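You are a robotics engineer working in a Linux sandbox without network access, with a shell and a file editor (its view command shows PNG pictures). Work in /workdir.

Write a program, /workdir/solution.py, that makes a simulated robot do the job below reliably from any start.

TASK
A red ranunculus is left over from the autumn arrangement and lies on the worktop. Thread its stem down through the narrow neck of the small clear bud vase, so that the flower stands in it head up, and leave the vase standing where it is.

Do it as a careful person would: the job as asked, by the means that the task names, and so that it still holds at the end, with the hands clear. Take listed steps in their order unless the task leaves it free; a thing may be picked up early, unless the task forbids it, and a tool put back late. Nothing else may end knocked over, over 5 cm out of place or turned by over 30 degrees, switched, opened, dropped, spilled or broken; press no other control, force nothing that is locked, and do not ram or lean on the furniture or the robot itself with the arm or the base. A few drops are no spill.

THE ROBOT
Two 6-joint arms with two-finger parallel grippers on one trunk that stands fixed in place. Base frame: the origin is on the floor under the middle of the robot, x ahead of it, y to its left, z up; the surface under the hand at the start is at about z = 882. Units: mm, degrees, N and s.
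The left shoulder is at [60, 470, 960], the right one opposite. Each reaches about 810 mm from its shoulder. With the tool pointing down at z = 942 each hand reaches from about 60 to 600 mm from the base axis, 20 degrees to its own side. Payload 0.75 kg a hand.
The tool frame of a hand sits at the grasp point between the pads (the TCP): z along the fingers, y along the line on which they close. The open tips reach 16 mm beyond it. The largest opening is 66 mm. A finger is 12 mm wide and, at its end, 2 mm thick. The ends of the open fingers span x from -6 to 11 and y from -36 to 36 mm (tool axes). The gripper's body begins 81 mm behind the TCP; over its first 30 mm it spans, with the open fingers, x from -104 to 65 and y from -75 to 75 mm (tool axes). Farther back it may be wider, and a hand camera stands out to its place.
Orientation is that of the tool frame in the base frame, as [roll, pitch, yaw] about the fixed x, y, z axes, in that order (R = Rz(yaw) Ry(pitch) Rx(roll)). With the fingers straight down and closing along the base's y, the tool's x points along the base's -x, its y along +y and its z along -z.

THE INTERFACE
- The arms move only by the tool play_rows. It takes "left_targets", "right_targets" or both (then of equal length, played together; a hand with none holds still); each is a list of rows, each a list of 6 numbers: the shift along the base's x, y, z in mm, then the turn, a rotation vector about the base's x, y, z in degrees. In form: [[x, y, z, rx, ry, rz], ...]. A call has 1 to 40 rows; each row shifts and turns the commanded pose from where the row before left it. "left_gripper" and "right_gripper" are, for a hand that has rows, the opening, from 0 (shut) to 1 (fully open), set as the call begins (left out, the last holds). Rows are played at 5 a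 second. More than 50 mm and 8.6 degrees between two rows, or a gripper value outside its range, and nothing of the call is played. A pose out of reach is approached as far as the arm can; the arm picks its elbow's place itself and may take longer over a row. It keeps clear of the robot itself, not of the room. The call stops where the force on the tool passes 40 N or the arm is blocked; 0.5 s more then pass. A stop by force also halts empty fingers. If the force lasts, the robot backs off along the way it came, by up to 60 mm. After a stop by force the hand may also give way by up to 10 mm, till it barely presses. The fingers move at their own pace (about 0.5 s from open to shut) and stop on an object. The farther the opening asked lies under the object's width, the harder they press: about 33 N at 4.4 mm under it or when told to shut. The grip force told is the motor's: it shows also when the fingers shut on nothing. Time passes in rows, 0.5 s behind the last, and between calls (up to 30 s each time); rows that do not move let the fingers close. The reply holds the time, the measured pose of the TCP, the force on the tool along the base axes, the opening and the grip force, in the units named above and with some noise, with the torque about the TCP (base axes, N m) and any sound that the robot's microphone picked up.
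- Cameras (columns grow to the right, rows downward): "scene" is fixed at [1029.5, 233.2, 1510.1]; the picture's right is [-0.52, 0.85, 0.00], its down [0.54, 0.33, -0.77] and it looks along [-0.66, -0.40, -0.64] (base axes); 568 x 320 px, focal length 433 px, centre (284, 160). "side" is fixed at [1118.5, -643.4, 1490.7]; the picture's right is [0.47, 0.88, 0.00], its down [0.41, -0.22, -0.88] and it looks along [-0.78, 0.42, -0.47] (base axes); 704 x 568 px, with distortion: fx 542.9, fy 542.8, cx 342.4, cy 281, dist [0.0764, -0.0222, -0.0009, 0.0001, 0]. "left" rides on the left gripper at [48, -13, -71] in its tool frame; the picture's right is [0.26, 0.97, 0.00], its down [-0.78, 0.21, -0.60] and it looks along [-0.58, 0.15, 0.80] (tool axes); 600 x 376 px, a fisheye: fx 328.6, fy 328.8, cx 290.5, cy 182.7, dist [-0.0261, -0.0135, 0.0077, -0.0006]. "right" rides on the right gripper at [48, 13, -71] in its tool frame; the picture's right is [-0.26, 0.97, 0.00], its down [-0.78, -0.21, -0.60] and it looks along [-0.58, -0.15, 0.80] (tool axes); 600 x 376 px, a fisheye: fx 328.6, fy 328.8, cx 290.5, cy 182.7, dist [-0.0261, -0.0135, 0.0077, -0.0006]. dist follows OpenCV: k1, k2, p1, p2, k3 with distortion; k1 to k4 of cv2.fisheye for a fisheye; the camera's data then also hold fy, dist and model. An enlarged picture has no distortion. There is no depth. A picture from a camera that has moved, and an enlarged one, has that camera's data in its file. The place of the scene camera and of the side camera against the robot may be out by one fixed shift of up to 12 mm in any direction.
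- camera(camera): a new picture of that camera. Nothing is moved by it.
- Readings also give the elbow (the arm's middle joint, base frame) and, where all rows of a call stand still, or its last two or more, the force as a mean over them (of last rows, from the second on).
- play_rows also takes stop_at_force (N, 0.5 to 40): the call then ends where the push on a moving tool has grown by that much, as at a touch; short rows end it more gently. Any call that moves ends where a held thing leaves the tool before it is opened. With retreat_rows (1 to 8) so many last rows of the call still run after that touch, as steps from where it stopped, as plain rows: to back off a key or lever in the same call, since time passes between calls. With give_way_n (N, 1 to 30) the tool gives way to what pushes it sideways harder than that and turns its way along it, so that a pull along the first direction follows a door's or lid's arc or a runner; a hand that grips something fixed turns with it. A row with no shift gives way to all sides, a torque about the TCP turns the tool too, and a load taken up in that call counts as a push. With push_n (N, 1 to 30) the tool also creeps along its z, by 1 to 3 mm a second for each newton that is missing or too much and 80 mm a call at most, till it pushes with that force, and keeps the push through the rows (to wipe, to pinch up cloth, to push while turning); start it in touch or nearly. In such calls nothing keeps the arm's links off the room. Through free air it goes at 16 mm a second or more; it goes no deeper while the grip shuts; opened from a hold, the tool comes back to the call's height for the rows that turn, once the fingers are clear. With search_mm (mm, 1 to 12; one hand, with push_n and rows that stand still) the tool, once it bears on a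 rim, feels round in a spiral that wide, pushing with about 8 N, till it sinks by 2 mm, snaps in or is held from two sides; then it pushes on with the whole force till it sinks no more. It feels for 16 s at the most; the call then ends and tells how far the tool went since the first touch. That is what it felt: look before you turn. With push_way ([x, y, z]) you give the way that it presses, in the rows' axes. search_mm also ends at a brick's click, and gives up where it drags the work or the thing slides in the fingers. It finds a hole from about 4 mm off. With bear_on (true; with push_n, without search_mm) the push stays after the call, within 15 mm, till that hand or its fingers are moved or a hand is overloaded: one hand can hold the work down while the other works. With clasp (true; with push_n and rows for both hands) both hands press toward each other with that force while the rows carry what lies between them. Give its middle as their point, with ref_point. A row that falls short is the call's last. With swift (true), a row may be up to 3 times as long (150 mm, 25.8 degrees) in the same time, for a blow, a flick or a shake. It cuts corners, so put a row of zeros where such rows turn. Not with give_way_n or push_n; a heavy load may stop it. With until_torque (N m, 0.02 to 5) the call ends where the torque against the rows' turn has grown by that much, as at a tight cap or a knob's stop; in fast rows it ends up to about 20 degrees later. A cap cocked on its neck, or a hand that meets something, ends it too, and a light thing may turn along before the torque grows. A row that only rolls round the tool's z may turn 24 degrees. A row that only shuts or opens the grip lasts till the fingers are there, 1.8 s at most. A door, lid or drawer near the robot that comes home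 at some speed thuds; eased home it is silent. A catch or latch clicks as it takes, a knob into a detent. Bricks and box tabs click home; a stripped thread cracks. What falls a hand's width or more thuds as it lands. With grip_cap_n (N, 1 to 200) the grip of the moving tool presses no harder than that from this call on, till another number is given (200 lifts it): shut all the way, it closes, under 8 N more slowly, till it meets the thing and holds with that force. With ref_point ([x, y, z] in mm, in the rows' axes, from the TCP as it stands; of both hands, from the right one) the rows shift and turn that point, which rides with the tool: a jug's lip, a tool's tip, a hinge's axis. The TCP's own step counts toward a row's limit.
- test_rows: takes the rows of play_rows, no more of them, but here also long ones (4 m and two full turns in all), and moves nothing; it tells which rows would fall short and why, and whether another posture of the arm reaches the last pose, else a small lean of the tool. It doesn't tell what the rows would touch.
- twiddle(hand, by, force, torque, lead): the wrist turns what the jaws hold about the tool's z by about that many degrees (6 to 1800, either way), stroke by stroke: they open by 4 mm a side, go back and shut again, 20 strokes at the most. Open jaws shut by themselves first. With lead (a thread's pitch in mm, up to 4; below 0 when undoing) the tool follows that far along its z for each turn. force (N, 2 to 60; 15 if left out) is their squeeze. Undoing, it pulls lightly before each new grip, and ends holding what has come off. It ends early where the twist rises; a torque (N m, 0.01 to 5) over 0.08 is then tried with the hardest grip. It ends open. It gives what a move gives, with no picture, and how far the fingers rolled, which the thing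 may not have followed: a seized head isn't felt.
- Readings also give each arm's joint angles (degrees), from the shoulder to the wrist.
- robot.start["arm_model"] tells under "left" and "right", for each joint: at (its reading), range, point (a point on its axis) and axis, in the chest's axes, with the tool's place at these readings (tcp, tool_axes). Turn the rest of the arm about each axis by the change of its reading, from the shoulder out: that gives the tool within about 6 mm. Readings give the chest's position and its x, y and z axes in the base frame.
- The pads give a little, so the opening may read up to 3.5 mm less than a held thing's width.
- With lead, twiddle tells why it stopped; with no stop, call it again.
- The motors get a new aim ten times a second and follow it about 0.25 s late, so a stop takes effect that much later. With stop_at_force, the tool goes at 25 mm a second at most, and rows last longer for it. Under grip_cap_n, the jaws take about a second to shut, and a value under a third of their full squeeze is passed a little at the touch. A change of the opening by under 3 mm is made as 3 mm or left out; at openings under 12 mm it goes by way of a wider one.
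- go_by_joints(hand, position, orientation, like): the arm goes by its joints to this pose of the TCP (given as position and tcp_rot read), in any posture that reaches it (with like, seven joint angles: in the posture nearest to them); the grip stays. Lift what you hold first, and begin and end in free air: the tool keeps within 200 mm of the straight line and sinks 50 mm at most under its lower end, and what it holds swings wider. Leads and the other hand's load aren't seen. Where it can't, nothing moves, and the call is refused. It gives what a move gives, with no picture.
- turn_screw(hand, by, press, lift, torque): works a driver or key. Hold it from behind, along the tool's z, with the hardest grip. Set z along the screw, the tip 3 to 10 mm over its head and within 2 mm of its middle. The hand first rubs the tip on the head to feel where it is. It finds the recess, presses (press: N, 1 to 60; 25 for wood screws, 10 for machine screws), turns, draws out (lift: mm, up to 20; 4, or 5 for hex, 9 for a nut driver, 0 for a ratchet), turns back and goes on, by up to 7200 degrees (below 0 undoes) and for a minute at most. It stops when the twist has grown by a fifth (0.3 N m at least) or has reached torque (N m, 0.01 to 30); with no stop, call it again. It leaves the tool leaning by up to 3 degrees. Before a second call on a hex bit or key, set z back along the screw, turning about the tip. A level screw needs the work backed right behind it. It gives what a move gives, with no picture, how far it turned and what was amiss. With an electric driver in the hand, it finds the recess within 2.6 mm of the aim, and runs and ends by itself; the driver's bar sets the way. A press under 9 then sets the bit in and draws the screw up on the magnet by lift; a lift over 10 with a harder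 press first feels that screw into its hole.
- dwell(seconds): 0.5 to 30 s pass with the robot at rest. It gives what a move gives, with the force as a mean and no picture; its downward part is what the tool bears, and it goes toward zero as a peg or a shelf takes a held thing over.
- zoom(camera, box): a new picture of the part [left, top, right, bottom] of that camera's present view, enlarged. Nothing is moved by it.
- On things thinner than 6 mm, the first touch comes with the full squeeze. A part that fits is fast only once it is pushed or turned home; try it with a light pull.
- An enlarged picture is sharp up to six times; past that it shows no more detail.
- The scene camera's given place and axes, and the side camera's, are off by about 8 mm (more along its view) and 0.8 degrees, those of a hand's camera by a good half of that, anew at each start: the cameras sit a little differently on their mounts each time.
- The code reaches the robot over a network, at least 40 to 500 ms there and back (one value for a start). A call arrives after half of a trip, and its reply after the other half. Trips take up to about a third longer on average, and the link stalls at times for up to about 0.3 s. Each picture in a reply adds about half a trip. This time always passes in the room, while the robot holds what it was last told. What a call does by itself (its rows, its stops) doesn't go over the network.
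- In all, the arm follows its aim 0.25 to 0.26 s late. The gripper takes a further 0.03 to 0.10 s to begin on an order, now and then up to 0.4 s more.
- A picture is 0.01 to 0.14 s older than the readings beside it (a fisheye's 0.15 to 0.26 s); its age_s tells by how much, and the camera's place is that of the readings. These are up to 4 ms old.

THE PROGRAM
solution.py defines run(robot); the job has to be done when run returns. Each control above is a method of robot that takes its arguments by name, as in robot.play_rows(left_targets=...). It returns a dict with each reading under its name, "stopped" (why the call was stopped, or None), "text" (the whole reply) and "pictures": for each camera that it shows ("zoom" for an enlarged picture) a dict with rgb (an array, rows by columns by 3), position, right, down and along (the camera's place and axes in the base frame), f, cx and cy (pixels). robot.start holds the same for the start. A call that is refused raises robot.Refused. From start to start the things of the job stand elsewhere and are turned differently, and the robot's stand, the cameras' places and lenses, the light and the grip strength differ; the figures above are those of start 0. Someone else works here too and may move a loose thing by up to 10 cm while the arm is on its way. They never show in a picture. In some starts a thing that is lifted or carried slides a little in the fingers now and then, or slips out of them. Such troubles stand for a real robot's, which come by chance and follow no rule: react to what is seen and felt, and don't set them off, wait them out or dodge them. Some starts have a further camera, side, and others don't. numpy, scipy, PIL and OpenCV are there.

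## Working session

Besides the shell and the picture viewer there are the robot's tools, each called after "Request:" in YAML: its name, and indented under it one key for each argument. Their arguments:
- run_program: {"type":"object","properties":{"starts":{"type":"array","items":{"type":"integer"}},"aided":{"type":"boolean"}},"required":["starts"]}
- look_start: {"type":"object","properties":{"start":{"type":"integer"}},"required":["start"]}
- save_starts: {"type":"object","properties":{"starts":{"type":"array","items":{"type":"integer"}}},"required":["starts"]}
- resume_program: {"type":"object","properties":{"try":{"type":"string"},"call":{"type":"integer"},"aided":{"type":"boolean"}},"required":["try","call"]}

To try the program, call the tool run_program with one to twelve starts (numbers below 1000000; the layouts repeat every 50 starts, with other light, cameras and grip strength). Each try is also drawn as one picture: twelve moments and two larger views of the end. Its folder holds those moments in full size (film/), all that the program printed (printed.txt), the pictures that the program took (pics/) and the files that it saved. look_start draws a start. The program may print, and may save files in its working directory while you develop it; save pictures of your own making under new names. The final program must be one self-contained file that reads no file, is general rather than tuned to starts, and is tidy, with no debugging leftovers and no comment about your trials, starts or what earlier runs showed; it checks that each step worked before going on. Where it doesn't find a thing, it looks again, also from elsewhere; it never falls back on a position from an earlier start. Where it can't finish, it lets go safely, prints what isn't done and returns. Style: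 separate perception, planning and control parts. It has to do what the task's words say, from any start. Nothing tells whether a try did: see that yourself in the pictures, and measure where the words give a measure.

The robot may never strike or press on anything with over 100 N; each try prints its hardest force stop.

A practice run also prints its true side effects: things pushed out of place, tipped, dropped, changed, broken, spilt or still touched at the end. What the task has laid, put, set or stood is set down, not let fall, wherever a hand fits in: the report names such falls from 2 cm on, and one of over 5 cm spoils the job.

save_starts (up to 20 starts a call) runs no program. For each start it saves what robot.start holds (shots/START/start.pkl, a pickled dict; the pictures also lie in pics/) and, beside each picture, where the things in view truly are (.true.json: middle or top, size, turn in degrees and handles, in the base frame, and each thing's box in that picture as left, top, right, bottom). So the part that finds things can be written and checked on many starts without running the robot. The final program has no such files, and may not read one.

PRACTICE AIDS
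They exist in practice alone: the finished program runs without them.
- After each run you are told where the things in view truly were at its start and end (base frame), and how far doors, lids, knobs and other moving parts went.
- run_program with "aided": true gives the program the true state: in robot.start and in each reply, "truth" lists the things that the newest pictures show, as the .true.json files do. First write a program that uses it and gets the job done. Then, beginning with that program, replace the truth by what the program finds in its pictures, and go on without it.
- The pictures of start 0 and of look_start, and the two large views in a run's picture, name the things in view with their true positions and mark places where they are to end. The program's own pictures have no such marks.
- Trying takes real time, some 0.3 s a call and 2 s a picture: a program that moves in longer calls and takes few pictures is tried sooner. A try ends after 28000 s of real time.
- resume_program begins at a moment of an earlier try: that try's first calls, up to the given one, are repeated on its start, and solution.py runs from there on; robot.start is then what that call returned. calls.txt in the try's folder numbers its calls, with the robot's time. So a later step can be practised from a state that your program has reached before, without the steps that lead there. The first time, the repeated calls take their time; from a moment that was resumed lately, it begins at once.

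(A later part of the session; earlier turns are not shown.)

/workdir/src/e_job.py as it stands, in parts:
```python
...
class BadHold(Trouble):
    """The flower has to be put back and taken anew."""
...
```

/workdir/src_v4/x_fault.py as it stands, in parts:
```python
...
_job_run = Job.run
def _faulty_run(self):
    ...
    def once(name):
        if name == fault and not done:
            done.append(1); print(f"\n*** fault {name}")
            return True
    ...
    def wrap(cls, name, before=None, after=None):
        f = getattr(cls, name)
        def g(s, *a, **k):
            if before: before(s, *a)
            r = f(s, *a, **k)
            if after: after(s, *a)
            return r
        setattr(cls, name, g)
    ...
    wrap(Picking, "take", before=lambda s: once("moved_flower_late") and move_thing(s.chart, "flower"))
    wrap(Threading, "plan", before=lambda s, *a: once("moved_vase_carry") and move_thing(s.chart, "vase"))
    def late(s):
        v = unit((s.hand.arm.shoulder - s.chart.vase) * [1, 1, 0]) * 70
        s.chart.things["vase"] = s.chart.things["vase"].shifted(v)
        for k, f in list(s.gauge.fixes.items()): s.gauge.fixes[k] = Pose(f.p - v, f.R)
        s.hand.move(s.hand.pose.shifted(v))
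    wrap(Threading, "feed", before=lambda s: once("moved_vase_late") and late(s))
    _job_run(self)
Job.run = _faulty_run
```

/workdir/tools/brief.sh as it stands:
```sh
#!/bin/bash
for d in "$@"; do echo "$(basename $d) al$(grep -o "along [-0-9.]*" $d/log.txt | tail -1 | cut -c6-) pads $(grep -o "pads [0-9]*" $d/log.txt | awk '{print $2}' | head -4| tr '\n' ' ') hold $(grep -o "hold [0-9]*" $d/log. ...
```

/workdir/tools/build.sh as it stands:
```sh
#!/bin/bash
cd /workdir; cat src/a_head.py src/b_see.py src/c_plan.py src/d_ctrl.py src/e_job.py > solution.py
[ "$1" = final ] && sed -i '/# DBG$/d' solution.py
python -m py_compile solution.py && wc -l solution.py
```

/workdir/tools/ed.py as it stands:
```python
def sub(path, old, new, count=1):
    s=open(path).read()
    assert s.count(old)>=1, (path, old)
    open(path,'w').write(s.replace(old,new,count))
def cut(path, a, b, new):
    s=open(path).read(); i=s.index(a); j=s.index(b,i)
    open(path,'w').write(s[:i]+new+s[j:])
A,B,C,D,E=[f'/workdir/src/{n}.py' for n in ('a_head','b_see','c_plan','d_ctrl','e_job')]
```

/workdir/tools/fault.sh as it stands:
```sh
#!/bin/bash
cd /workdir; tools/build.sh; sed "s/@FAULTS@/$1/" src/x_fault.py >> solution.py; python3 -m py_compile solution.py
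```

Request:
run_program:
  starts: [314,414,403,416,402,406,410,413,417,420,424,426]

```text
start 314: the program ran to its end; ended at 100 s after 69 calls; force stops 0; side effects: none; picture: runs/040_start314/film.png
truly, at the start (base frame, mm): ranunculus middle [510.0, -81.0, 893.0], turned 115.0 degrees; bud vase top [507.0, 71.0, 892.0], turned -40.0 degrees; food waste caddy handle middle [436.0, 250.0, 1033.0], turned to -94.0 degrees (shut -94.0, open 94.0); bud vase middle [507.0, 71.0, 955.0], turned -40.0 degrees; food waste caddy lid middle [531.0, 250.0, 1075.0], turned to -0.0 degrees (shut 0.0, open 108.0); food waste caddy middle [530.0, 250.0, 974.0], turned 90.0 degrees
truly, at the end (base frame, mm): ranunculus middle [514.0, 74.0, 999.0], turned 103.0 degrees; bud vase top [507.0, 71.0, 892.0], turned -40.0 degrees; food waste caddy handle middle [436.0, 250.0, 1033.0], turned to -94.0 degrees (shut -94.0, open 94.0); food waste caddy lid middle [531.0, 250.0, 1075.0], turned to -0.0 degrees (shut 0.0, open 108.0); food waste caddy middle [530.0, 250.0, 974.0], turned 90.0 degrees
truly, parts that move: food waste caddy handle turns from -94 (shut) to 94 (open) degrees: -94 at the start, -94 to -94 on the way, -94 at the end; food waste caddy lid turns from 0 (shut) to 108 (open) degrees: -0 at the start, -0 to -0 on the way, -0 at the end; leaf mist bottle trigger turns from 0 (shut) to 20 (open) degrees: -0 at the start, -0 to -0 on the way, -0 at the end
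['plan right 0 -15 None', 'The flower stands in the vase.']

start 414: the program ran to its end; ended at 111 s after 71 calls; force stops 0; side effects: none; picture: runs/040_start414/film.png
truly, at the start (base frame, mm): ranunculus middle [510.0, -81.0, 893.0], turned 115.0 degrees; bud vase top [507.0, 71.0, 892.0], turned -40.0 degrees; food waste caddy handle middle [436.0, 250.0, 1033.0], turned to -94.0 degrees (shut -94.0, open 94.0); bud vase middle [507.0, 71.0, 955.0], turned -40.0 degrees; food waste caddy lid middle [531.0, 250.0, 1075.0], turned to -0.0 degrees (shut 0.0, open 108.0); food waste caddy middle [530.0, 250.0, 974.0], turned 90.0 degrees
truly, at the end (base frame, mm): ranunculus middle [509.0, 65.0, 998.0], turned 22.0 degrees; bud vase top [507.0, 71.0, 892.0], turned -40.0 degrees; food waste caddy handle middle [436.0, 250.0, 1033.0], turned to -94.0 degrees (shut -94.0, open 94.0); food waste caddy lid middle [531.0, 250.0, 1075.0], turned to -0.0 degrees (shut 0.0, open 108.0); food waste caddy middle [530.0, 250.0, 974.0], turned 90.0 degrees
truly, parts that move: food waste caddy handle turns from -94 (shut) to 94 (open) degrees: -94 at the start, -94 to -94 on the way, -94 at the end; food waste caddy lid turns from 0 (shut) to 108 (open) degrees: -0 at the start, -0 to -0 on the way, -0 at the end; leaf mist bottle trigger turns from 0 (shut) to 20 (open) degrees: -0 at the start, -0 to -0 on the way, -0 at the end
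['plan right 0 -15 None', 'The flower stands in the vase.']

start 403: the program ran to its end; ended at 218 s after 115 calls; force stops 0; side effects: none; picture: runs/040_start403/film.png
truly, at the start (base frame, mm): ranunculus middle [510.0, -81.0, 893.0], turned 115.0 degrees; bud vase top [626.0, 68.0, 892.0], turned 168.0 degrees; food waste caddy handle middle [436.0, 250.0, 1033.0], turned to -94.0 degrees (shut -94.0, open 94.0); food waste caddy lid middle [531.0, 250.0, 1075.0], turned to -0.0 degrees (shut 0.0, open 108.0); food waste caddy middle [530.0, 250.0, 974.0], turned 90.0 degrees; bud vase middle [626.0, 68.0, 955.0], turned 168.0 degrees
truly, at the end (base frame, mm): ranunculus middle [620.0, 63.0, 998.0], turned -49.0 degrees; bud vase top [626.0, 68.0, 892.0], turned 168.0 degrees; food waste caddy handle middle [436.0, 250.0, 1033.0], turned to -94.0 degrees (shut -94.0, open 94.0); food waste caddy lid middle [531.0, 250.0, 1075.0], turned to -0.0 degrees (shut 0.0, open 108.0); food waste caddy middle [530.0, 250.0, 974.0], turned 90.0 degrees
truly, parts that move: food waste caddy handle turns from -94 (shut) to 94 (open) degrees: -94 at the start, -94 to -94 on the way, -94 at the end; food waste caddy lid turns from 0 (shut) to 108 (open) degrees: -0 at the start, -0 to -0 on the way, -0 at the end; leaf mist bottle trigger turns from 0 (shut) to 20 (open) degrees: -0 at the start, -0 to -0 on the way, -0 at the end
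['plan right 0 -15 [-25.         100.          -0.52359878]', 'plan left 18 -15 None', 'The flower stands in the vase.']

start 416: the program ran to its end; ended at 152 s after 99 calls; force stops 0; side effects: none; picture: runs/040_start416/film.png
truly, at the start (base frame, mm): ranunculus middle [510.0, -31.0, 893.0], turned 115.0 degrees; bud vase top [573.0, 116.0, 892.0], turned 93.0 degrees; food waste caddy handle middle [436.0, 300.0, 1033.0], turned to -94.0 degrees (shut -94.0, open 94.0); food waste caddy lid middle [531.0, 300.0, 1075.0], turned to -0.0 degrees (shut 0.0, open 108.0); food waste caddy middle [530.0, 300.0, 974.0], turned 90.0 degrees; bud vase middle [573.0, 116.0, 955.0], turned 93.0 degrees
truly, at the end (base frame, mm): ranunculus middle [574.0, 109.0, 998.0], turned 12.0 degrees; bud vase top [573.0, 116.0, 892.0], turned 93.0 degrees; food waste caddy handle middle [436.0, 300.0, 1033.0], turned to -94.0 degrees (shut -94.0, open 94.0); food waste caddy lid middle [531.0, 300.0, 1075.0], turned to -0.0 degrees (shut 0.0, open 108.0); food waste caddy middle [530.0, 300.0, 974.0], turned 90.0 degrees
truly, parts that move: food waste caddy handle turns from -94 (shut) to 94 (open) degrees: -94 at the start, -94 to -94 on the way, -94 at the end; food waste caddy lid turns from 0 (shut) to 108 (open) degrees: -0 at the start, -0 to -0 on the way, -0 at the end; leaf mist bottle trigger turns from 0 (shut) to 20 (open) degrees: -0 at the start, -0 to -0 on the way, -0 at the end
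['plan right 0 -15 [-25.          75.          -0.52359878]', 'plan left 18 0 None', 'The flower stands in the vase.']

start 402: the program ran to its end; ended at 132 s after 66 calls; force stops 0; side effects: none; picture: runs/040_start402/film.png
truly, at the start (base frame, mm): ranunculus middle [460.0, 19.0, 893.0], turned 115.0 degrees; bud vase top [359.0, 161.0, 892.0], turned -154.0 degrees; food waste caddy handle middle [386.0, 350.0, 1033.0], turned to -94.0 degrees (shut -94.0, open 94.0); bud vase middle [359.0, 161.0, 955.0], turned -154.0 degrees; food waste caddy lid middle [481.0, 350.0, 1075.0], turned to -0.0 degrees (shut 0.0, open 108.0); food waste caddy middle [480.0, 350.0, 974.0], turned 90.0 degrees; hob rear zone key middle [802.0, -480.0, 883.0], slid to -0.0 (shut 0.0, open 2.0); hob front zone key middle [802.0, -438.0, 883.0], slid to -0.0 (shut 0.0, open 2.0); hob large zone key middle [802.0, -522.0, 883.0], slid to -0.0 (shut 0.0, open 2.0); woody acacia branch middle [764.0, -675.0, 890.0], turned -5.0 degrees; hob minus key middle [802.0, -382.0, 883.0], slid to -0.0 (shut 0.0, open 2.0)
truly, at the end (base frame, mm): ranunculus middle [359.0, 154.0, 998.0], turned 4.0 degrees; bud vase top [359.0, 161.0, 892.0], turned -154.0 degrees; food waste caddy handle middle [386.0, 350.0, 1033.0], turned to -94.0 degrees (shut -94.0, open 94.0); food waste caddy lid middle [481.0, 350.0, 1075.0], turned to -0.0 degrees (shut 0.0, open 108.0); food waste caddy middle [480.0, 350.0, 974.0], turned 90.0 degrees; bud vase middle [359.0, 161.0, 955.0], turned -154.0 degrees
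truly, parts that move: food waste caddy handle turns from -94 (shut) to 94 (open) degrees: -94 at the start, -94 to -94 on the way, -94 at the end; food waste caddy lid turns from 0 (shut) to 108 (open) degrees: -0 at the start, -0 to -0 on the way, -0 at the end; hob rear zone key slides from 0 (shut) to 2 (open) mm: -0 at the start, -0 to -0 on the way, -0 at the end; hob front zone key slides from 0 (shut) to 2 (open) mm: -0 at the start, -0 to -0 on the way, -0 at the end; hob large zone key slides from 0 (shut) to 2 (open) mm: -0 at the start, -0 to -0 on the way, -0 at the end; hob minus key slides from 0 (shut) to 2 (open) mm: -0 at the start, -0 to -0 on the way, -0 at the end; leaf mist bottle trigger turns from 0 (shut) to 20 (open) degrees: -0 at the start, -0 to -0 on the way, -0 at the end
['plan left 18 0 None', 'The flower stands in the vase.']

start 406: the program ran to its end; ended at 111 s after 71 calls; force stops 0; side effects: none; picture: runs/040_start406/film.png
truly, at the start (base frame, mm): ranunculus middle [460.0, 19.0, 893.0], turned 115.0 degrees; bud vase top [353.0, 168.0, 892.0], turned 95.0 degrees; food waste caddy handle middle [386.0, 350.0, 1033.0], turned to -94.0 degrees (shut -94.0, open 94.0); food waste caddy lid middle [481.0, 350.0, 1075.0], turned to -0.0 degrees (shut 0.0, open 108.0); bud vase middle [353.0, 168.0, 955.0], turned 95.0 degrees; food waste caddy middle [480.0, 350.0, 974.0], turned 90.0 degrees
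truly, at the end (base frame, mm): ranunculus middle [347.0, 164.0, 998.0], turned -54.0 degrees; bud vase top [353.0, 168.0, 892.0], turned 95.0 degrees; food waste caddy handle middle [386.0, 350.0, 1033.0], turned to -94.0 degrees (shut -94.0, open 94.0); food waste caddy lid middle [481.0, 350.0, 1075.0], turned to -0.0 degrees (shut 0.0, open 108.0); food waste caddy middle [480.0, 350.0, 974.0], turned 90.0 degrees; bud vase middle [353.0, 168.0, 955.0], turned 95.0 degrees
truly, parts that move: food waste caddy handle turns from -94 (shut) to 94 (open) degrees: -94 at the start, -94 to -94 on the way, -94 at the end; food waste caddy lid turns from 0 (shut) to 108 (open) degrees: -0 at the start, -0 to -0 on the way, -0 at the end
['plan left 18 0 None', 'The flower stands in the vase.']

start 410: the program ran to its end; ended at 111 s after 70 calls; force stops 0; side effects: none; picture: runs/040_start410/film.png
truly, at the start (base frame, mm): ranunculus middle [460.0, -31.0, 893.0], turned 115.0 degrees; bud vase top [429.0, 113.0, 892.0], turned -83.0 degrees; food waste caddy handle middle [386.0, 300.0, 1033.0], turned to -94.0 degrees (shut -94.0, open 94.0); bud vase middle [429.0, 113.0, 955.0], turned -83.0 degrees; food waste caddy lid middle [481.0, 300.0, 1075.0], turned to -0.0 degrees (shut 0.0, open 108.0); food waste caddy middle [480.0, 300.0, 974.0], turned 90.0 degrees
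truly, at the end (base frame, mm): ranunculus middle [423.0, 109.0, 998.0], turned -61.0 degrees; bud vase top [429.0, 113.0, 892.0], turned -83.0 degrees; food waste caddy handle middle [386.0, 300.0, 1033.0], turned to -94.0 degrees (shut -94.0, open 94.0); food waste caddy lid middle [481.0, 300.0, 1075.0], turned to -0.0 degrees (shut 0.0, open 108.0); food waste caddy middle [480.0, 300.0, 974.0], turned 90.0 degrees
truly, parts that move: food waste caddy handle turns from -94 (shut) to 94 (open) degrees: -94 at the start, -94 to -94 on the way, -94 at the end; food waste caddy lid turns from 0 (shut) to 108 (open) degrees: -0 at the start, -0 to -0 on the way, -0 at the end; leaf mist bottle trigger turns from 0 (shut) to 20 (open) degrees: -0 at the start, -0 to -0 on the way, -0 at the end
['plan right 0 -15 None', 'The flower stands in the vase.']

start 413: the program ran to its end; ended at 126 s after 75 calls; force stops 0; side effects: none; picture: runs/040_start413/film.png
truly, at the start (base frame, mm): ranunculus middle [460.0, -81.0, 893.0], turned 115.0 degrees; bud vase top [496.0, 56.0, 892.0], turned -10.0 degrees; food waste caddy handle middle [386.0, 250.0, 1033.0], turned to -94.0 degrees (shut -94.0, open 94.0); food waste caddy lid middle [481.0, 250.0, 1075.0], turned to -0.0 degrees (shut 0.0, open 108.0); food waste caddy middle [480.0, 250.0, 974.0], turned 90.0 degrees; bud vase middle [496.0, 56.0, 955.0], turned -10.0 degrees
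truly, at the end (base frame, mm): ranunculus middle [499.0, 49.0, 998.0], turned 26.0 degrees; bud vase top [496.0, 56.0, 892.0], turned -10.0 degrees; food waste caddy handle middle [386.0, 250.0, 1033.0], turned to -94.0 degrees (shut -94.0, open 94.0); food waste caddy lid middle [481.0, 250.0, 1075.0], turned to -0.0 degrees (shut 0.0, open 108.0); food waste caddy middle [480.0, 250.0, 974.0], turned 90.0 degrees
truly, parts that move: food waste caddy handle turns from -94 (shut) to 94 (open) degrees: -94 at the start, -94 to -94 on the way, -94 at the end; food waste caddy lid turns from 0 (shut) to 108 (open) degrees: -0 at the start, -0 to -0 on the way, -0 at the end; leaf mist bottle trigger turns from 0 (shut) to 20 (open) degrees: -0 at the start, -0 to -0 on the way, -0 at the end
['plan right 0 0 None', 'The flower stands in the vase.']

start 417: the program ran to its end; ended at 127 s after 76 calls; force stops 0; side effects: none; picture: runs/040_start417/film.png
truly, at the start (base frame, mm): ranunculus middle [460.0, 19.0, 893.0], turned 115.0 degrees; bud vase top [376.0, 157.0, 892.0], turned 90.0 degrees; food waste caddy handle middle [386.0, 350.0, 1033.0], turned to -94.0 degrees (shut -94.0, open 94.0); food waste caddy lid middle [481.0, 350.0, 1075.0], turned to -0.0 degrees (shut 0.0, open 108.0); bud vase middle [376.0, 157.0, 955.0], turned 90.0 degrees; food waste caddy middle [480.0, 350.0, 974.0], turned 90.0 degrees
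truly, at the end (base frame, mm): ranunculus middle [379.0, 151.0, 998.0], turned 32.0 degrees; bud vase top [376.0, 157.0, 892.0], turned 90.0 degrees; food waste caddy handle middle [386.0, 350.0, 1033.0], turned to -94.0 degrees (shut -94.0, open 94.0); food waste caddy lid middle [481.0, 350.0, 1075.0], turned to -0.0 degrees (shut 0.0, open 108.0); food waste caddy middle [480.0, 350.0, 974.0], turned 90.0 degrees
truly, parts that move: food waste caddy handle turns from -94 (shut) to 94 (open) degrees: -94 at the start, -94 to -94 on the way, -94 at the end; food waste caddy lid turns from 0 (shut) to 108 (open) degrees: -0 at the start, -0 to -0 on the way, -0 at the end
['plan right 0 -15 None', 'The flower stands in the vase.']

start 420: the program ran to its end; ended at 123 s after 81 calls; force stops 0; side effects: none; picture: runs/040_start420/film.png
truly, at the start (base frame, mm): ranunculus middle [460.0, -81.0, 893.0], turned 115.0 degrees; bud vase top [527.0, 66.0, 892.0], turned 104.0 degrees; food waste caddy handle middle [386.0, 250.0, 1033.0], turned to -94.0 degrees (shut -94.0, open 94.0); food waste caddy lid middle [481.0, 250.0, 1075.0], turned to -0.0 degrees (shut 0.0, open 108.0); food waste caddy middle [480.0, 250.0, 974.0], turned 90.0 degrees; bud vase middle [527.0, 66.0, 955.0], turned 104.0 degrees
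truly, at the end (base frame, mm): ranunculus middle [531.0, 59.0, 998.0], turned 16.0 degrees; bud vase top [527.0, 66.0, 892.0], turned 104.0 degrees; food waste caddy handle middle [386.0, 250.0, 1033.0], turned to -94.0 degrees (shut -94.0, open 94.0); food waste caddy lid middle [481.0, 250.0, 1075.0], turned to -0.0 degrees (shut 0.0, open 108.0); food waste caddy middle [480.0, 250.0, 974.0], turned 90.0 degrees
truly, parts that move: food waste caddy handle turns from -94 (shut) to 94 (open) degrees: -94 at the start, -94 to -94 on the way, -94 at the end; food waste caddy lid turns from 0 (shut) to 108 (open) degrees: -0 at the start, -0 to -0 on the way, -0 at the end; leaf mist bottle trigger turns from 0 (shut) to 20 (open) degrees: -0 at the start, -0 to -0 on the way, -0 at the end
['plan right 10 0 None', 'The flower stands in the vase.']

start 424: the program ran to its end; ended at 114 s after 79 calls; force stops 0; side effects: none; picture: runs/040_start424/film.png
truly, at the start (base frame, mm): ranunculus middle [460.0, 19.0, 893.0], turned 115.0 degrees; bud vase top [391.0, 166.0, 892.0], turned -168.0 degrees; food waste caddy handle middle [386.0, 350.0, 1033.0], turned to -94.0 degrees (shut -94.0, open 94.0); food waste caddy lid middle [481.0, 350.0, 1075.0], turned to -0.0 degrees (shut 0.0, open 108.0); bud vase middle [391.0, 166.0, 955.0], turned -168.0 degrees; food waste caddy middle [480.0, 350.0, 974.0], turned 90.0 degrees; woody acacia branch middle [764.0, -675.0, 890.0], turned -5.0 degrees
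truly, at the end (base frame, mm): ranunculus middle [392.0, 159.0, 998.0], turned 10.0 degrees; bud vase top [391.0, 166.0, 892.0], turned -168.0 degrees; food waste caddy handle middle [386.0, 350.0, 1033.0], turned to -94.0 degrees (shut -94.0, open 94.0); food waste caddy lid middle [481.0, 350.0, 1075.0], turned to -0.0 degrees (shut 0.0, open 108.0); food waste caddy middle [480.0, 350.0, 974.0], turned 90.0 degrees; bud vase middle [391.0, 166.0, 955.0], turned -168.0 degrees
truly, parts that move: food waste caddy handle turns from -94 (shut) to 94 (open) degrees: -94 at the start, -94 to -94 on the way, -94 at the end; food waste caddy lid turns from 0 (shut) to 108 (open) degrees: -0 at the start, -0 to -0 on the way, -0 at the end; leaf mist bottle trigger turns from 0 (shut) to 20 (open) degrees: -0 at the start, -0 to -0 on the way, -0 at the end
['plan left 18 0 None', 'The flower stands in the vase.']

start 426: the program ran to its end; ended at 115 s after 78 calls; force stops 0; side effects: none; picture: runs/040_start426/film.png
truly, at the start (base frame, mm): ranunculus middle [460.0, -31.0, 893.0], turned 115.0 degrees; bud vase top [429.0, 125.0, 892.0], turned -18.0 degrees; food waste caddy handle middle [386.0, 300.0, 1033.0], turned to -94.0 degrees (shut -94.0, open 94.0); food waste caddy lid middle [481.0, 300.0, 1075.0], turned to -0.0 degrees (shut 0.0, open 108.0); food waste caddy middle [480.0, 300.0, 974.0], turned 90.0 degrees; bud vase middle [429.0, 125.0, 955.0], turned -18.0 degrees; woody acacia branch middle [764.0, -725.0, 890.0], turned -5.0 degrees
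truly, at the end (base frame, mm): ranunculus middle [422.0, 121.0, 999.0], turned -76.0 degrees; bud vase top [429.0, 125.0, 892.0], turned -18.0 degrees; food waste caddy handle middle [386.0, 300.0, 1033.0], turned to -94.0 degrees (shut -94.0, open 94.0); food waste caddy lid middle [481.0, 300.0, 1075.0], turned to -0.0 degrees (shut 0.0, open 108.0); food waste caddy middle [480.0, 300.0, 974.0], turned 90.0 degrees
truly, parts that move: food waste caddy handle turns from -94 (shut) to 94 (open) degrees: -94 at the start, -94 to -94 on the way, -94 at the end; food waste caddy lid turns from 0 (shut) to 108 (open) degrees: -0 at the start, -0 to -0 on the way, -0 at the end; leaf mist bottle trigger turns from 0 (shut) to 20 (open) degrees: -0 at the start, -0 to -0 on the way, -0 at the end
['plan right 0 -15 None', 'The flower stands in the vase.']
```

```bash
cd /workdir; tools/brief.sh runs/040_*; grep -n "shift" runs/040_start314/log.txt | head -3
```

```text
040_start314 al 0.1 pads 129 159  hold 107 106 106 107 107  off 13.2 1.8 1.7 1.3 0.9  strays [0.5 0.3]  final end [16.8 13.4 24. ] off 4.9 head [1, 1]
040_start402 al 1.7 pads 211 192  hold 95 94 94 94 94  off 2.8 1.2 0.8 0.4 0.9  strays [1. 0.6]  final end [ -8.2 -20. 21.5] off 3.7 head [1, 1, 1]
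040_start403 al -0.1 pads 118 207 241  hold 102 108 108 108 108  off 15.0 2.4 4.2 1.2 3.2  strays [0.4 0.3 0.7]  final end [-25. -5.8 17.1] off 4.9 head [1, 1, 1]
040_start406 al -2.0 pads 205 189  hold 115 111 111 111 111 111  off 34.5 1.2 2.6 2.5 1.1 1.0  strays [0.1 1.5 1.8]  final end [-20.3 -2.5 22.6] off 4.2 head [1, 1, 1]
040_start410 al -0.6 pads 120 108  hold 106 99 99 99 100  off 6.4 0.9 2.1 1.6 3.0  strays [0.4 2.4]  final end [-17.1 -6.8 21.9] off 4.2 head [1, 1]
040_start413 al -0.6 pads 176 183  hold 106 106 107 107 107  off 7.3 0.7 3.3 4.3 2.3  strays [0.6 inf 0.7]  final end [ 0.5 -24.1 24.9] off 4.5 head [1, 1, 1]
040_start414 al 0.3 pads 150 145  hold 99 93 93 93 93  off 9.7 1.5 1.1 0.6 2.3  strays [0.5 0.6 2.1]  final end [ -2.8 -20.9 22.5] off 4.1 head [1, 1]
040_start416 al 2.7 pads 198 204 238  hold 106 104 104 104 105  off 10.8 2.7 1.8 2.3 1.6  strays [1.3 2.3]  final end [ -6.6 -20.7 25. ] off 5.9 head [1, 1]
040_start417 al 0.4 pads 159 166  hold 99 102 101 102 102 102 102  off 11.1 4.4 3.8 2.2 1.4 1.5 2.2  strays [0.5 0.3]  final end [ 1.8 -20.9 21. ] off 5.6 head [1, 1]
040_start420 al -0.8 pads 189 192  hold 102 102 103 102 102 102  off 13.4 3.5 1.2 3.0 0.9 1.4  strays [1.2 2.2 2.4]  final end [ 7.3 -19. 19.2] off 5.3 head [1, 1, 1]
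040_start424 al -0.3 pads 299 273  hold 107 109 109 108 108  off 6.4 1.9 1.7 2.1 1.8  strays [0.4 1.3 inf]  final end [ -7.1 -19.9 23.7] off 3.4 head [1, 1, 1]
040_start426 al 3.9 pads 126 134  hold 114 109 109 109 109 109  off 24.1 6.3 1.7 1.1 0.7 1.4  strays [0.6 0.1]  final end [-24. -14. 10.] off 4.2 head [1, 1, 1]
9:  side 0.84 0.91 81  scene 0.41 0.14  left 0.45 0.82 91 miss 0.2 spread 0.82 | shift [  8. -14.] depth -17 off 13.2 hold 107
11:  side 0.85 0.90 73  scene 0.40 0.06  left 0.44 0.83 82 miss 0.1 spread 0.82 | shift [1. 0.] depth -9 off 1.8 hold 106
13:  side 0.84 0.84 71  scene 0.35 0.06  left 0.45 0.83 83 miss 0.1 spread 0.82 | shift [ 1. -1.] depth 16 off 1.7 hold 106
```

Request:
run_program:
  starts: [508,511,515,518,519,521,523,525,528,530,531,532]

```text
start 508: the program ran to its end; ended at 136 s after 68 calls; force stops 0; side effects: none; picture: runs/041_start508/film.png
truly, at the start (base frame, mm): ranunculus middle [460.0, -31.0, 893.0], turned 115.0 degrees; bud vase top [407.0, 114.0, 892.0], turned 34.0 degrees; food waste caddy handle middle [386.0, 300.0, 1033.0], turned to -94.0 degrees (shut -94.0, open 94.0); food waste caddy lid middle [481.0, 300.0, 1075.0], turned to -0.0 degrees (shut 0.0, open 108.0); food waste caddy middle [480.0, 300.0, 974.0], turned 90.0 degrees; bud vase middle [407.0, 114.0, 955.0], turned 34.0 degrees
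truly, at the end (base frame, mm): ranunculus middle [415.0, 113.0, 999.0], turned 75.0 degrees; bud vase top [407.0, 114.0, 892.0], turned 34.0 degrees; food waste caddy handle middle [386.0, 300.0, 1033.0], turned to -94.0 degrees (shut -94.0, open 94.0); food waste caddy lid middle [481.0, 300.0, 1075.0], turned to -0.0 degrees (shut 0.0, open 108.0); food waste caddy middle [480.0, 300.0, 974.0], turned 90.0 degrees
truly, parts that move: food waste caddy handle turns from -94 (shut) to 94 (open) degrees: -94 at the start, -94 to -94 on the way, -94 at the end; food waste caddy lid turns from 0 (shut) to 108 (open) degrees: -0 at the start, -0 to -0 on the way, -0 at the end; leaf mist bottle trigger turns from 0 (shut) to 20 (open) degrees: -0 at the start, -0 to -0 on the way, -0 at the end
['plan right 0 -15 None', 'The flower stands in the vase.']

start 511: the program ran to its end; ended at 132 s after 71 calls; force stops 0; side effects: none; picture: runs/041_start511/film.png
truly, at the start (base frame, mm): ranunculus middle [510.0, 19.0, 893.0], turned 115.0 degrees; bud vase top [495.0, 166.0, 892.0], turned -16.0 degrees; food waste caddy handle middle [436.0, 350.0, 1033.0], turned to -94.0 degrees (shut -94.0, open 94.0); food waste caddy lid middle [531.0, 350.0, 1075.0], turned to -0.0 degrees (shut 0.0, open 108.0); bud vase middle [495.0, 166.0, 955.0], turned -16.0 degrees; food waste caddy middle [530.0, 350.0, 974.0], turned 90.0 degrees
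truly, at the end (base frame, mm): ranunculus middle [490.0, 161.0, 998.0], turned -37.0 degrees; bud vase top [495.0, 166.0, 892.0], turned -16.0 degrees; food waste caddy handle middle [436.0, 350.0, 1033.0], turned to -94.0 degrees (shut -94.0, open 94.0); food waste caddy lid middle [531.0, 350.0, 1075.0], turned to -0.0 degrees (shut 0.0, open 108.0); food waste caddy middle [530.0, 350.0, 974.0], turned 90.0 degrees
truly, parts that move: food waste caddy handle turns from -94 (shut) to 94 (open) degrees: -94 at the start, -94 to -94 on the way, -94 at the end; food waste caddy lid turns from 0 (shut) to 108 (open) degrees: -0 at the start, -0 to -0 on the way, -0 at the end
['plan left 30 -15 None', 'The flower stands in the vase.']

start 515: the program ran to its end; ended at 109 s after 59 calls; force stops 0; side effects: none; picture: runs/041_start515/film.png
truly, at the start (base frame, mm): ranunculus middle [460.0, 19.0, 893.0], turned 115.0 degrees; bud vase top [469.0, 158.0, 892.0], turned 79.0 degrees; food waste caddy handle middle [386.0, 350.0, 1033.0], turned to -94.0 degrees (shut -94.0, open 94.0); food waste caddy lid middle [481.0, 350.0, 1075.0], turned to -0.0 degrees (shut 0.0, open 108.0); food waste caddy middle [480.0, 350.0, 974.0], turned 90.0 degrees; bud vase middle [469.0, 158.0, 955.0], turned 79.0 degrees
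truly, at the end (base frame, mm): ranunculus middle [474.0, 153.0, 998.0], turned 47.0 degrees; bud vase top [469.0, 158.0, 892.0], turned 79.0 degrees; food waste caddy handle middle [386.0, 350.0, 1033.0], turned to -94.0 degrees (shut -94.0, open 94.0); food waste caddy lid middle [481.0, 350.0, 1075.0], turned to -0.0 degrees (shut 0.0, open 108.0); food waste caddy middle [480.0, 350.0, 974.0], turned 90.0 degrees
truly, parts that move: food waste caddy handle turns from -94 (shut) to 94 (open) degrees: -94 at the start, -94 to -94 on the way, -94 at the end; food waste caddy lid turns from 0 (shut) to 108 (open) degrees: -0 at the start, -0 to -0 on the way, -0 at the end; leaf mist bottle trigger turns from 0 (shut) to 20 (open) degrees: -0 at the start, -0 to -0 on the way, -0 at the end
['plan right 0 -15 None', 'The flower stands in the vase.']

start 518: the program ran to its end; ended at 119 s after 71 calls; force stops 0; side effects: none; picture: runs/041_start518/film.png
truly, at the start (base frame, mm): ranunculus middle [460.0, -31.0, 893.0], turned 115.0 degrees; bud vase top [512.0, 125.0, 892.0], turned -87.0 degrees; food waste caddy handle middle [386.0, 300.0, 1033.0], turned to -94.0 degrees (shut -94.0, open 94.0); food waste caddy lid middle [481.0, 300.0, 1075.0], turned to -0.0 degrees (shut 0.0, open 108.0); food waste caddy middle [480.0, 300.0, 974.0], turned 90.0 degrees; bud vase middle [512.0, 125.0, 955.0], turned -87.0 degrees
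truly, at the end (base frame, mm): ranunculus middle [516.0, 118.0, 998.0], turned 30.0 degrees; bud vase top [512.0, 125.0, 892.0], turned -87.0 degrees; food waste caddy handle middle [386.0, 300.0, 1033.0], turned to -94.0 degrees (shut -94.0, open 94.0); food waste caddy lid middle [481.0, 300.0, 1075.0], turned to -0.0 degrees (shut 0.0, open 108.0); food waste caddy middle [480.0, 300.0, 974.0], turned 90.0 degrees
truly, parts that move: food waste caddy handle turns from -94 (shut) to 94 (open) degrees: -94 at the start, -94 to -94 on the way, -94 at the end; food waste caddy lid turns from 0 (shut) to 108 (open) degrees: -0 at the start, -0 to -0 on the way, -0 at the end; leaf mist bottle trigger turns from 0 (shut) to 20 (open) degrees: -0 at the start, -0 to -0 on the way, -0 at the end
['plan left 30 0 None', 'The flower stands in the vase.']

start 519: the program ran to its end; ended at 118 s after 68 calls; force stops 0; side effects: none; picture: runs/041_start519/film.png
truly, at the start (base frame, mm): ranunculus middle [460.0, -31.0, 893.0], turned 115.0 degrees; bud vase top [419.0, 117.0, 892.0], turned 143.0 degrees; food waste caddy handle middle [386.0, 300.0, 1033.0], turned to -94.0 degrees (shut -94.0, open 94.0); food waste caddy lid middle [481.0, 300.0, 1075.0], turned to -0.0 degrees (shut 0.0, open 108.0); food waste caddy middle [480.0, 300.0, 974.0], turned 90.0 degrees; bud vase middle [419.0, 117.0, 955.0], turned 143.0 degrees
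truly, at the end (base frame, mm): ranunculus middle [421.0, 111.0, 998.0], turned 24.0 degrees; bud vase top [419.0, 117.0, 892.0], turned 143.0 degrees; food waste caddy handle middle [386.0, 300.0, 1033.0], turned to -94.0 degrees (shut -94.0, open 94.0); food waste caddy lid middle [481.0, 300.0, 1075.0], turned to -0.0 degrees (shut 0.0, open 108.0); food waste caddy middle [480.0, 300.0, 974.0], turned 90.0 degrees
truly, parts that move: food waste caddy handle turns from -94 (shut) to 94 (open) degrees: -94 at the start, -94 to -94 on the way, -94 at the end; food waste caddy lid turns from 0 (shut) to 108 (open) degrees: -0 at the start, -0 to -0 on the way, -0 at the end; leaf mist bottle trigger turns from 0 (shut) to 20 (open) degrees: -0 at the start, -0 to -0 on the way, -0 at the end
['plan right 0 -15 None', 'The flower stands in the vase.']

start 521: the program ran to its end; ended at 93 s after 63 calls; force stops 0; side effects: none; picture: runs/041_start521/film.png
truly, at the start (base frame, mm): ranunculus middle [460.0, 19.0, 893.0], turned 115.0 degrees; bud vase top [470.0, 171.0, 892.0], turned 16.0 degrees; food waste caddy handle middle [386.0, 350.0, 1033.0], turned to -94.0 degrees (shut -94.0, open 94.0); food waste caddy lid middle [481.0, 350.0, 1075.0], turned to -0.0 degrees (shut 0.0, open 108.0); food waste caddy middle [480.0, 350.0, 974.0], turned 90.0 degrees; bud vase middle [470.0, 171.0, 955.0], turned 16.0 degrees
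truly, at the end (base frame, mm): ranunculus middle [464.0, 166.0, 998.0], turned -53.0 degrees; bud vase top [470.0, 171.0, 892.0], turned 16.0 degrees; food waste caddy handle middle [386.0, 350.0, 1033.0], turned to -94.0 degrees (shut -94.0, open 94.0); food waste caddy lid middle [481.0, 350.0, 1075.0], turned to -0.0 degrees (shut 0.0, open 108.0); food waste caddy middle [480.0, 350.0, 974.0], turned 90.0 degrees
truly, parts that move: food waste caddy handle turns from -94 (shut) to 94 (open) degrees: -94 at the start, -94 to -94 on the way, -94 at the end; food waste caddy lid turns from 0 (shut) to 108 (open) degrees: -0 at the start, -0 to -0 on the way, -0 at the end; leaf mist bottle trigger turns from 0 (shut) to 20 (open) degrees: -0 at the start, -0 to -0 on the way, -0 at the end
['plan left 18 0 None', 'The flower stands in the vase.']

start 523: the program ran to its end; ended at 162 s after 96 calls; force stops 0; side effects: none; picture: runs/041_start523/film.png
truly, at the start (base frame, mm): ranunculus middle [510.0, -31.0, 893.0], turned 115.0 degrees; bud vase top [549.0, 108.0, 892.0], turned 18.0 degrees; food waste caddy handle middle [436.0, 300.0, 1033.0], turned to -94.0 degrees (shut -94.0, open 94.0); food waste caddy lid middle [531.0, 300.0, 1075.0], turned to -0.0 degrees (shut 0.0, open 108.0); food waste caddy middle [530.0, 300.0, 974.0], turned 90.0 degrees; bud vase middle [549.0, 108.0, 955.0], turned 18.0 degrees
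truly, at the end (base frame, mm): ranunculus middle [556.0, 106.0, 998.0], turned 76.0 degrees; bud vase top [549.0, 108.0, 892.0], turned 18.0 degrees; food waste caddy handle middle [436.0, 300.0, 1033.0], turned to -94.0 degrees (shut -94.0, open 94.0); food waste caddy lid middle [531.0, 300.0, 1075.0], turned to -0.0 degrees (shut 0.0, open 108.0); food waste caddy middle [530.0, 300.0, 974.0], turned 90.0 degrees
truly, parts that move: food waste caddy handle turns from -94 (shut) to 94 (open) degrees: -94 at the start, -94 to -94 on the way, -94 at the end; food waste caddy lid turns from 0 (shut) to 108 (open) degrees: -0 at the start, -0 to -0 on the way, -0 at the end; leaf mist bottle trigger turns from 0 (shut) to 20 (open) degrees: -0 at the start, -0 to -0 on the way, -0 at the end
['plan right 0 -15 [-25.  25.   0.]', 'plan left 30 0 None', 'The flower stands in the vase.']

start 525: the program ran to its end; ended at 94 s after 60 calls; force stops 0; side effects: none; picture: runs/041_start525/film.png
truly, at the start (base frame, mm): ranunculus middle [510.0, 19.0, 893.0], turned 115.0 degrees; bud vase top [609.0, 179.0, 892.0], turned 99.0 degrees; food waste caddy handle middle [436.0, 350.0, 1033.0], turned to -94.0 degrees (shut -94.0, open 94.0); food waste caddy lid middle [531.0, 350.0, 1075.0], turned to -0.0 degrees (shut 0.0, open 108.0); food waste caddy middle [530.0, 350.0, 974.0], turned 90.0 degrees; bud vase middle [609.0, 179.0, 955.0], turned 99.0 degrees
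truly, at the end (base frame, mm): ranunculus middle [614.0, 174.0, 999.0], turned 43.0 degrees; bud vase top [609.0, 179.0, 892.0], turned 99.0 degrees; food waste caddy handle middle [436.0, 350.0, 1033.0], turned to -94.0 degrees (shut -94.0, open 94.0); food waste caddy lid middle [531.0, 350.0, 1075.0], turned to -0.0 degrees (shut 0.0, open 108.0); food waste caddy middle [530.0, 350.0, 974.0], turned 90.0 degrees
truly, parts that move: food waste caddy handle turns from -94 (shut) to 94 (open) degrees: -94 at the start, -94 to -94 on the way, -94 at the end; food waste caddy lid turns from 0 (shut) to 108 (open) degrees: -0 at the start, -0 to -0 on the way, -0 at the end; leaf mist bottle trigger turns from 0 (shut) to 20 (open) degrees: -0 at the start, -0 to -0 on the way, -0 at the end
['plan left 25 0 None', 'The flower stands in the vase.']

start 528: the program ran to its end; ended at 103 s after 79 calls; force stops 0; side effects: none; picture: runs/041_start528/film.png
truly, at the start (base frame, mm): ranunculus middle [510.0, -81.0, 893.0], turned 115.0 degrees; bud vase top [399.0, 72.0, 892.0], turned -77.0 degrees; food waste caddy handle middle [436.0, 250.0, 1033.0], turned to -94.0 degrees (shut -94.0, open 94.0); bud vase middle [399.0, 72.0, 955.0], turned -77.0 degrees; food waste caddy lid middle [531.0, 250.0, 1075.0], turned to -0.0 degrees (shut 0.0, open 108.0); food waste caddy middle [530.0, 250.0, 974.0], turned 90.0 degrees
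truly, at the end (base frame, mm): ranunculus middle [407.0, 70.0, 999.0], turned 62.0 degrees; bud vase top [399.0, 72.0, 892.0], turned -77.0 degrees; food waste caddy handle middle [436.0, 250.0, 1033.0], turned to -94.0 degrees (shut -94.0, open 94.0); food waste caddy lid middle [531.0, 250.0, 1075.0], turned to -0.0 degrees (shut 0.0, open 108.0); food waste caddy middle [530.0, 250.0, 974.0], turned 90.0 degrees
truly, parts that move: food waste caddy handle turns from -94 (shut) to 94 (open) degrees: -94 at the start, -94 to -94 on the way, -94 at the end; food waste caddy lid turns from 0 (shut) to 108 (open) degrees: -0 at the start, -0 to -0 on the way, -0 at the end; leaf mist bottle trigger turns from 0 (shut) to 20 (open) degrees: -0 at the start, -0 to -0 on the way, -0 at the end
['plan right 0 -15 None', 'The flower stands in the vase.']

start 530: the program ran to its end; ended at 120 s after 80 calls; force stops 0; side effects: none; picture: runs/041_start530/film.png
truly, at the start (base frame, mm): ranunculus middle [460.0, -81.0, 893.0], turned 115.0 degrees; bud vase top [459.0, 79.0, 892.0], turned 177.0 degrees; food waste caddy handle middle [386.0, 250.0, 1033.0], turned to -94.0 degrees (shut -94.0, open 94.0); bud vase middle [459.0, 79.0, 955.0], turned 177.0 degrees; food waste caddy lid middle [481.0, 250.0, 1075.0], turned to -0.0 degrees (shut 0.0, open 108.0); food waste caddy middle [480.0, 250.0, 974.0], turned 90.0 degrees
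truly, at the end (base frame, mm): ranunculus middle [467.0, 77.0, 998.0], turned 62.0 degrees; bud vase top [459.0, 79.0, 892.0], turned 177.0 degrees; food waste caddy handle middle [386.0, 250.0, 1033.0], turned to -94.0 degrees (shut -94.0, open 94.0); food waste caddy lid middle [481.0, 250.0, 1075.0], turned to -0.0 degrees (shut 0.0, open 108.0); food waste caddy middle [480.0, 250.0, 974.0], turned 90.0 degrees
truly, parts that move: food waste caddy handle turns from -94 (shut) to 94 (open) degrees: -94 at the start, -94 to -94 on the way, -94 at the end; food waste caddy lid turns from 0 (shut) to 108 (open) degrees: -0 at the start, -0 to -0 on the way, -0 at the end; leaf mist bottle trigger turns from 0 (shut) to 20 (open) degrees: -0 at the start, -0 to -0 on the way, -0 at the end
['plan right 0 0 None', 'The flower stands in the vase.']

start 531: the program ran to its end; ended at 124 s after 76 calls; force stops 0; side effects: none; picture: runs/041_start531/film.png
truly, at the start (base frame, mm): ranunculus middle [460.0, 19.0, 893.0], turned 115.0 degrees; bud vase top [449.0, 177.0, 892.0], turned -61.0 degrees; food waste caddy handle middle [386.0, 350.0, 1033.0], turned to -94.0 degrees (shut -94.0, open 94.0); food waste caddy lid middle [481.0, 350.0, 1075.0], turned to -0.0 degrees (shut 0.0, open 108.0); food waste caddy middle [480.0, 350.0, 974.0], turned 90.0 degrees; bud vase middle [449.0, 177.0, 955.0], turned -61.0 degrees
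truly, at the end (base frame, mm): ranunculus middle [455.0, 172.0, 999.0], turned 45.0 degrees; bud vase top [449.0, 177.0, 892.0], turned -61.0 degrees; food waste caddy handle middle [386.0, 350.0, 1033.0], turned to -94.0 degrees (shut -94.0, open 94.0); food waste caddy lid middle [481.0, 350.0, 1075.0], turned to -0.0 degrees (shut 0.0, open 108.0); food waste caddy middle [480.0, 350.0, 974.0], turned 90.0 degrees
truly, parts that move: food waste caddy handle turns from -94 (shut) to 94 (open) degrees: -94 at the start, -94 to -94 on the way, -94 at the end; food waste caddy lid turns from 0 (shut) to 108 (open) degrees: -0 at the start, -0 to -0 on the way, -0 at the end; leaf mist bottle trigger turns from 0 (shut) to 20 (open) degrees: -0 at the start, -0 to -0 on the way, -0 at the end
['plan left 18 0 None', 'The flower stands in the vase.']

start 532: the program ran to its end; ended at 109 s after 66 calls; force stops 0; side effects: none; picture: runs/041_start532/film.png
truly, at the start (base frame, mm): ranunculus middle [460.0, 19.0, 893.0], turned 115.0 degrees; bud vase top [326.0, 174.0, 892.0], turned 84.0 degrees; food waste caddy handle middle [386.0, 350.0, 1033.0], turned to -94.0 degrees (shut -94.0, open 94.0); food waste caddy lid middle [481.0, 350.0, 1075.0], turned to -0.0 degrees (shut 0.0, open 108.0); bud vase middle [326.0, 174.0, 955.0], turned 84.0 degrees; food waste caddy middle [480.0, 350.0, 974.0], turned 90.0 degrees; hob rear zone key middle [802.0, -480.0, 883.0], slid to -0.0 (shut 0.0, open 2.0); hob front zone key middle [802.0, -438.0, 883.0], slid to -0.0 (shut 0.0, open 2.0); hob large zone key middle [802.0, -522.0, 883.0], slid to -0.0 (shut 0.0, open 2.0); woody acacia branch middle [764.0, -675.0, 890.0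], turned -5.0 degrees; hob minus key middle [802.0, -382.0, 883.0], slid to -0.0 (shut 0.0, open 2.0)
truly, at the end (base frame, mm): ranunculus middle [329.0, 167.0, 998.0], turned 27.0 degrees; bud vase top [326.0, 174.0, 892.0], turned 84.0 degrees; food waste caddy handle middle [386.0, 350.0, 1033.0], turned to -94.0 degrees (shut -94.0, open 94.0); food waste caddy lid middle [481.0, 350.0, 1075.0], turned to -0.0 degrees (shut 0.0, open 108.0); food waste caddy middle [480.0, 350.0, 974.0], turned 90.0 degrees; bud vase middle [326.0, 174.0, 955.0], turned 84.0 degrees
truly, parts that move: food waste caddy handle turns from -94 (shut) to 94 (open) degrees: -94 at the start, -94 to -94 on the way, -94 at the end; food waste caddy lid turns from 0 (shut) to 108 (open) degrees: -0 at the start, -0 to -0 on the way, -0 at the end; hob rear zone key slides from 0 (shut) to 2 (open) mm: -0 at the start, -0 to -0 on the way, -0 at the end; hob front zone key slides from 0 (shut) to 2 (open) mm: -0 at the start, -0 to -0 on the way, -0 at the end; hob large zone key slides from 0 (shut) to 2 (open) mm: -0 at the start, -0 to -0 on the way, -0 at the end; hob minus key slides from 0 (shut) to 2 (open) mm: -0 at the start, -0 to -0 on the way, -0 at the end
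['plan left 18 0 None', 'The flower stands in the vase.']
```

```bash
cd /workdir; cp -r src src_v5; python - <<'EOF'
import sys; sys.path.insert(0,'tools')
from ed import *
sub('/workdir/src/x_fault.py','''    _job_run(self)''','''    def bad(s):
        if once("bad_hold"): raise BadHold("forced")
    wrap(Threading, "aim", after=bad)
    _job_run(self)''')
EOF
tools/fault.sh '["bad_hold"]'
```

```text
1944 solution.py
```

Request:
run_program:
  starts: [606,614]

```text
start 606: the program ran to its end; ended at 235 s after 126 calls; force stops 1, the hardest at 40 N; side effects: none; picture: runs/042_start606/film.png
truly, at the start (base frame, mm): ranunculus middle [460.0, 19.0, 893.0], turned 115.0 degrees; bud vase top [353.0, 168.0, 892.0], turned 95.0 degrees; food waste caddy handle middle [386.0, 350.0, 1033.0], turned to -94.0 degrees (shut -94.0, open 94.0); food waste caddy lid middle [481.0, 350.0, 1075.0], turned to -0.0 degrees (shut 0.0, open 108.0); food waste caddy middle [480.0, 350.0, 974.0], turned 90.0 degrees; bud vase middle [353.0, 168.0, 955.0], turned 95.0 degrees
truly, at the end (base frame, mm): ranunculus middle [354.0, 161.0, 998.0], turned 12.0 degrees; bud vase top [353.0, 168.0, 892.0], turned 95.0 degrees; food waste caddy handle middle [386.0, 350.0, 1033.0], turned to -94.0 degrees (shut -94.0, open 94.0); food waste caddy lid middle [481.0, 350.0, 1075.0], turned to -0.0 degrees (shut 0.0, open 108.0); food waste caddy middle [480.0, 350.0, 974.0], turned 90.0 degrees; bud vase middle [353.0, 168.0, 955.0], turned 95.0 degrees
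truly, parts that move: food waste caddy handle turns from -94 (shut) to 94 (open) degrees: -94 at the start, -94 to -94 on the way, -94 at the end; food waste caddy lid turns from 0 (shut) to 108 (open) degrees: -0 at the start, -0 to -0 on the way, -0 at the end; leaf mist bottle trigger turns from 0 (shut) to 20 (open) degrees: -0 at the start, -0 to -0 on the way, -0 at the end
['plan FAULT bad_hold', 'plan left 18 0 None', 'Starting over: forced.', 'plan left 18 0 None', 'arting over: the left arm did not get there: stopped in row 3 (left hand): the force on the tool passed its li', 'plan left 18 0 None', 'The flower stands in the vase.']

start 614: the program ran to its end; ended at 221 s after 156 calls; force stops 0; side effects: none; picture: runs/042_start614/film.png
truly, at the start (base frame, mm): ranunculus middle [510.0, -81.0, 893.0], turned 115.0 degrees; bud vase top [507.0, 71.0, 892.0], turned -40.0 degrees; food waste caddy handle middle [436.0, 250.0, 1033.0], turned to -94.0 degrees (shut -94.0, open 94.0); food waste caddy lid middle [531.0, 250.0, 1075.0], turned to -0.0 degrees (shut 0.0, open 108.0); food waste caddy middle [530.0, 250.0, 974.0], turned 90.0 degrees; bud vase middle [507.0, 71.0, 955.0], turned -40.0 degrees
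truly, at the end (base frame, mm): ranunculus middle [514.0, 75.0, 998.0], turned 112.0 degrees; bud vase top [507.0, 71.0, 892.0], turned -40.0 degrees; food waste caddy handle middle [436.0, 250.0, 1033.0], turned to -94.0 degrees (shut -94.0, open 94.0); food waste caddy lid middle [531.0, 250.0, 1075.0], turned to -0.0 degrees (shut 0.0, open 108.0); food waste caddy middle [530.0, 250.0, 974.0], turned 90.0 degrees
truly, parts that move: food waste caddy handle turns from -94 (shut) to 94 (open) degrees: -94 at the start, -94 to -94 on the way, -94 at the end; food waste caddy lid turns from 0 (shut) to 108 (open) degrees: -0 at the start, -0 to -0 on the way, -0 at the end; leaf mist bottle trigger turns from 0 (shut) to 20 (open) degrees: -0 at the start, -0 to -0 on the way, -0 at the end
['plan FAULT bad_hold', 'plan right 0 -15 None', 'Starting over: forced.', 'plan right 0 -15 None', 'The flower stands in the vase.']
```

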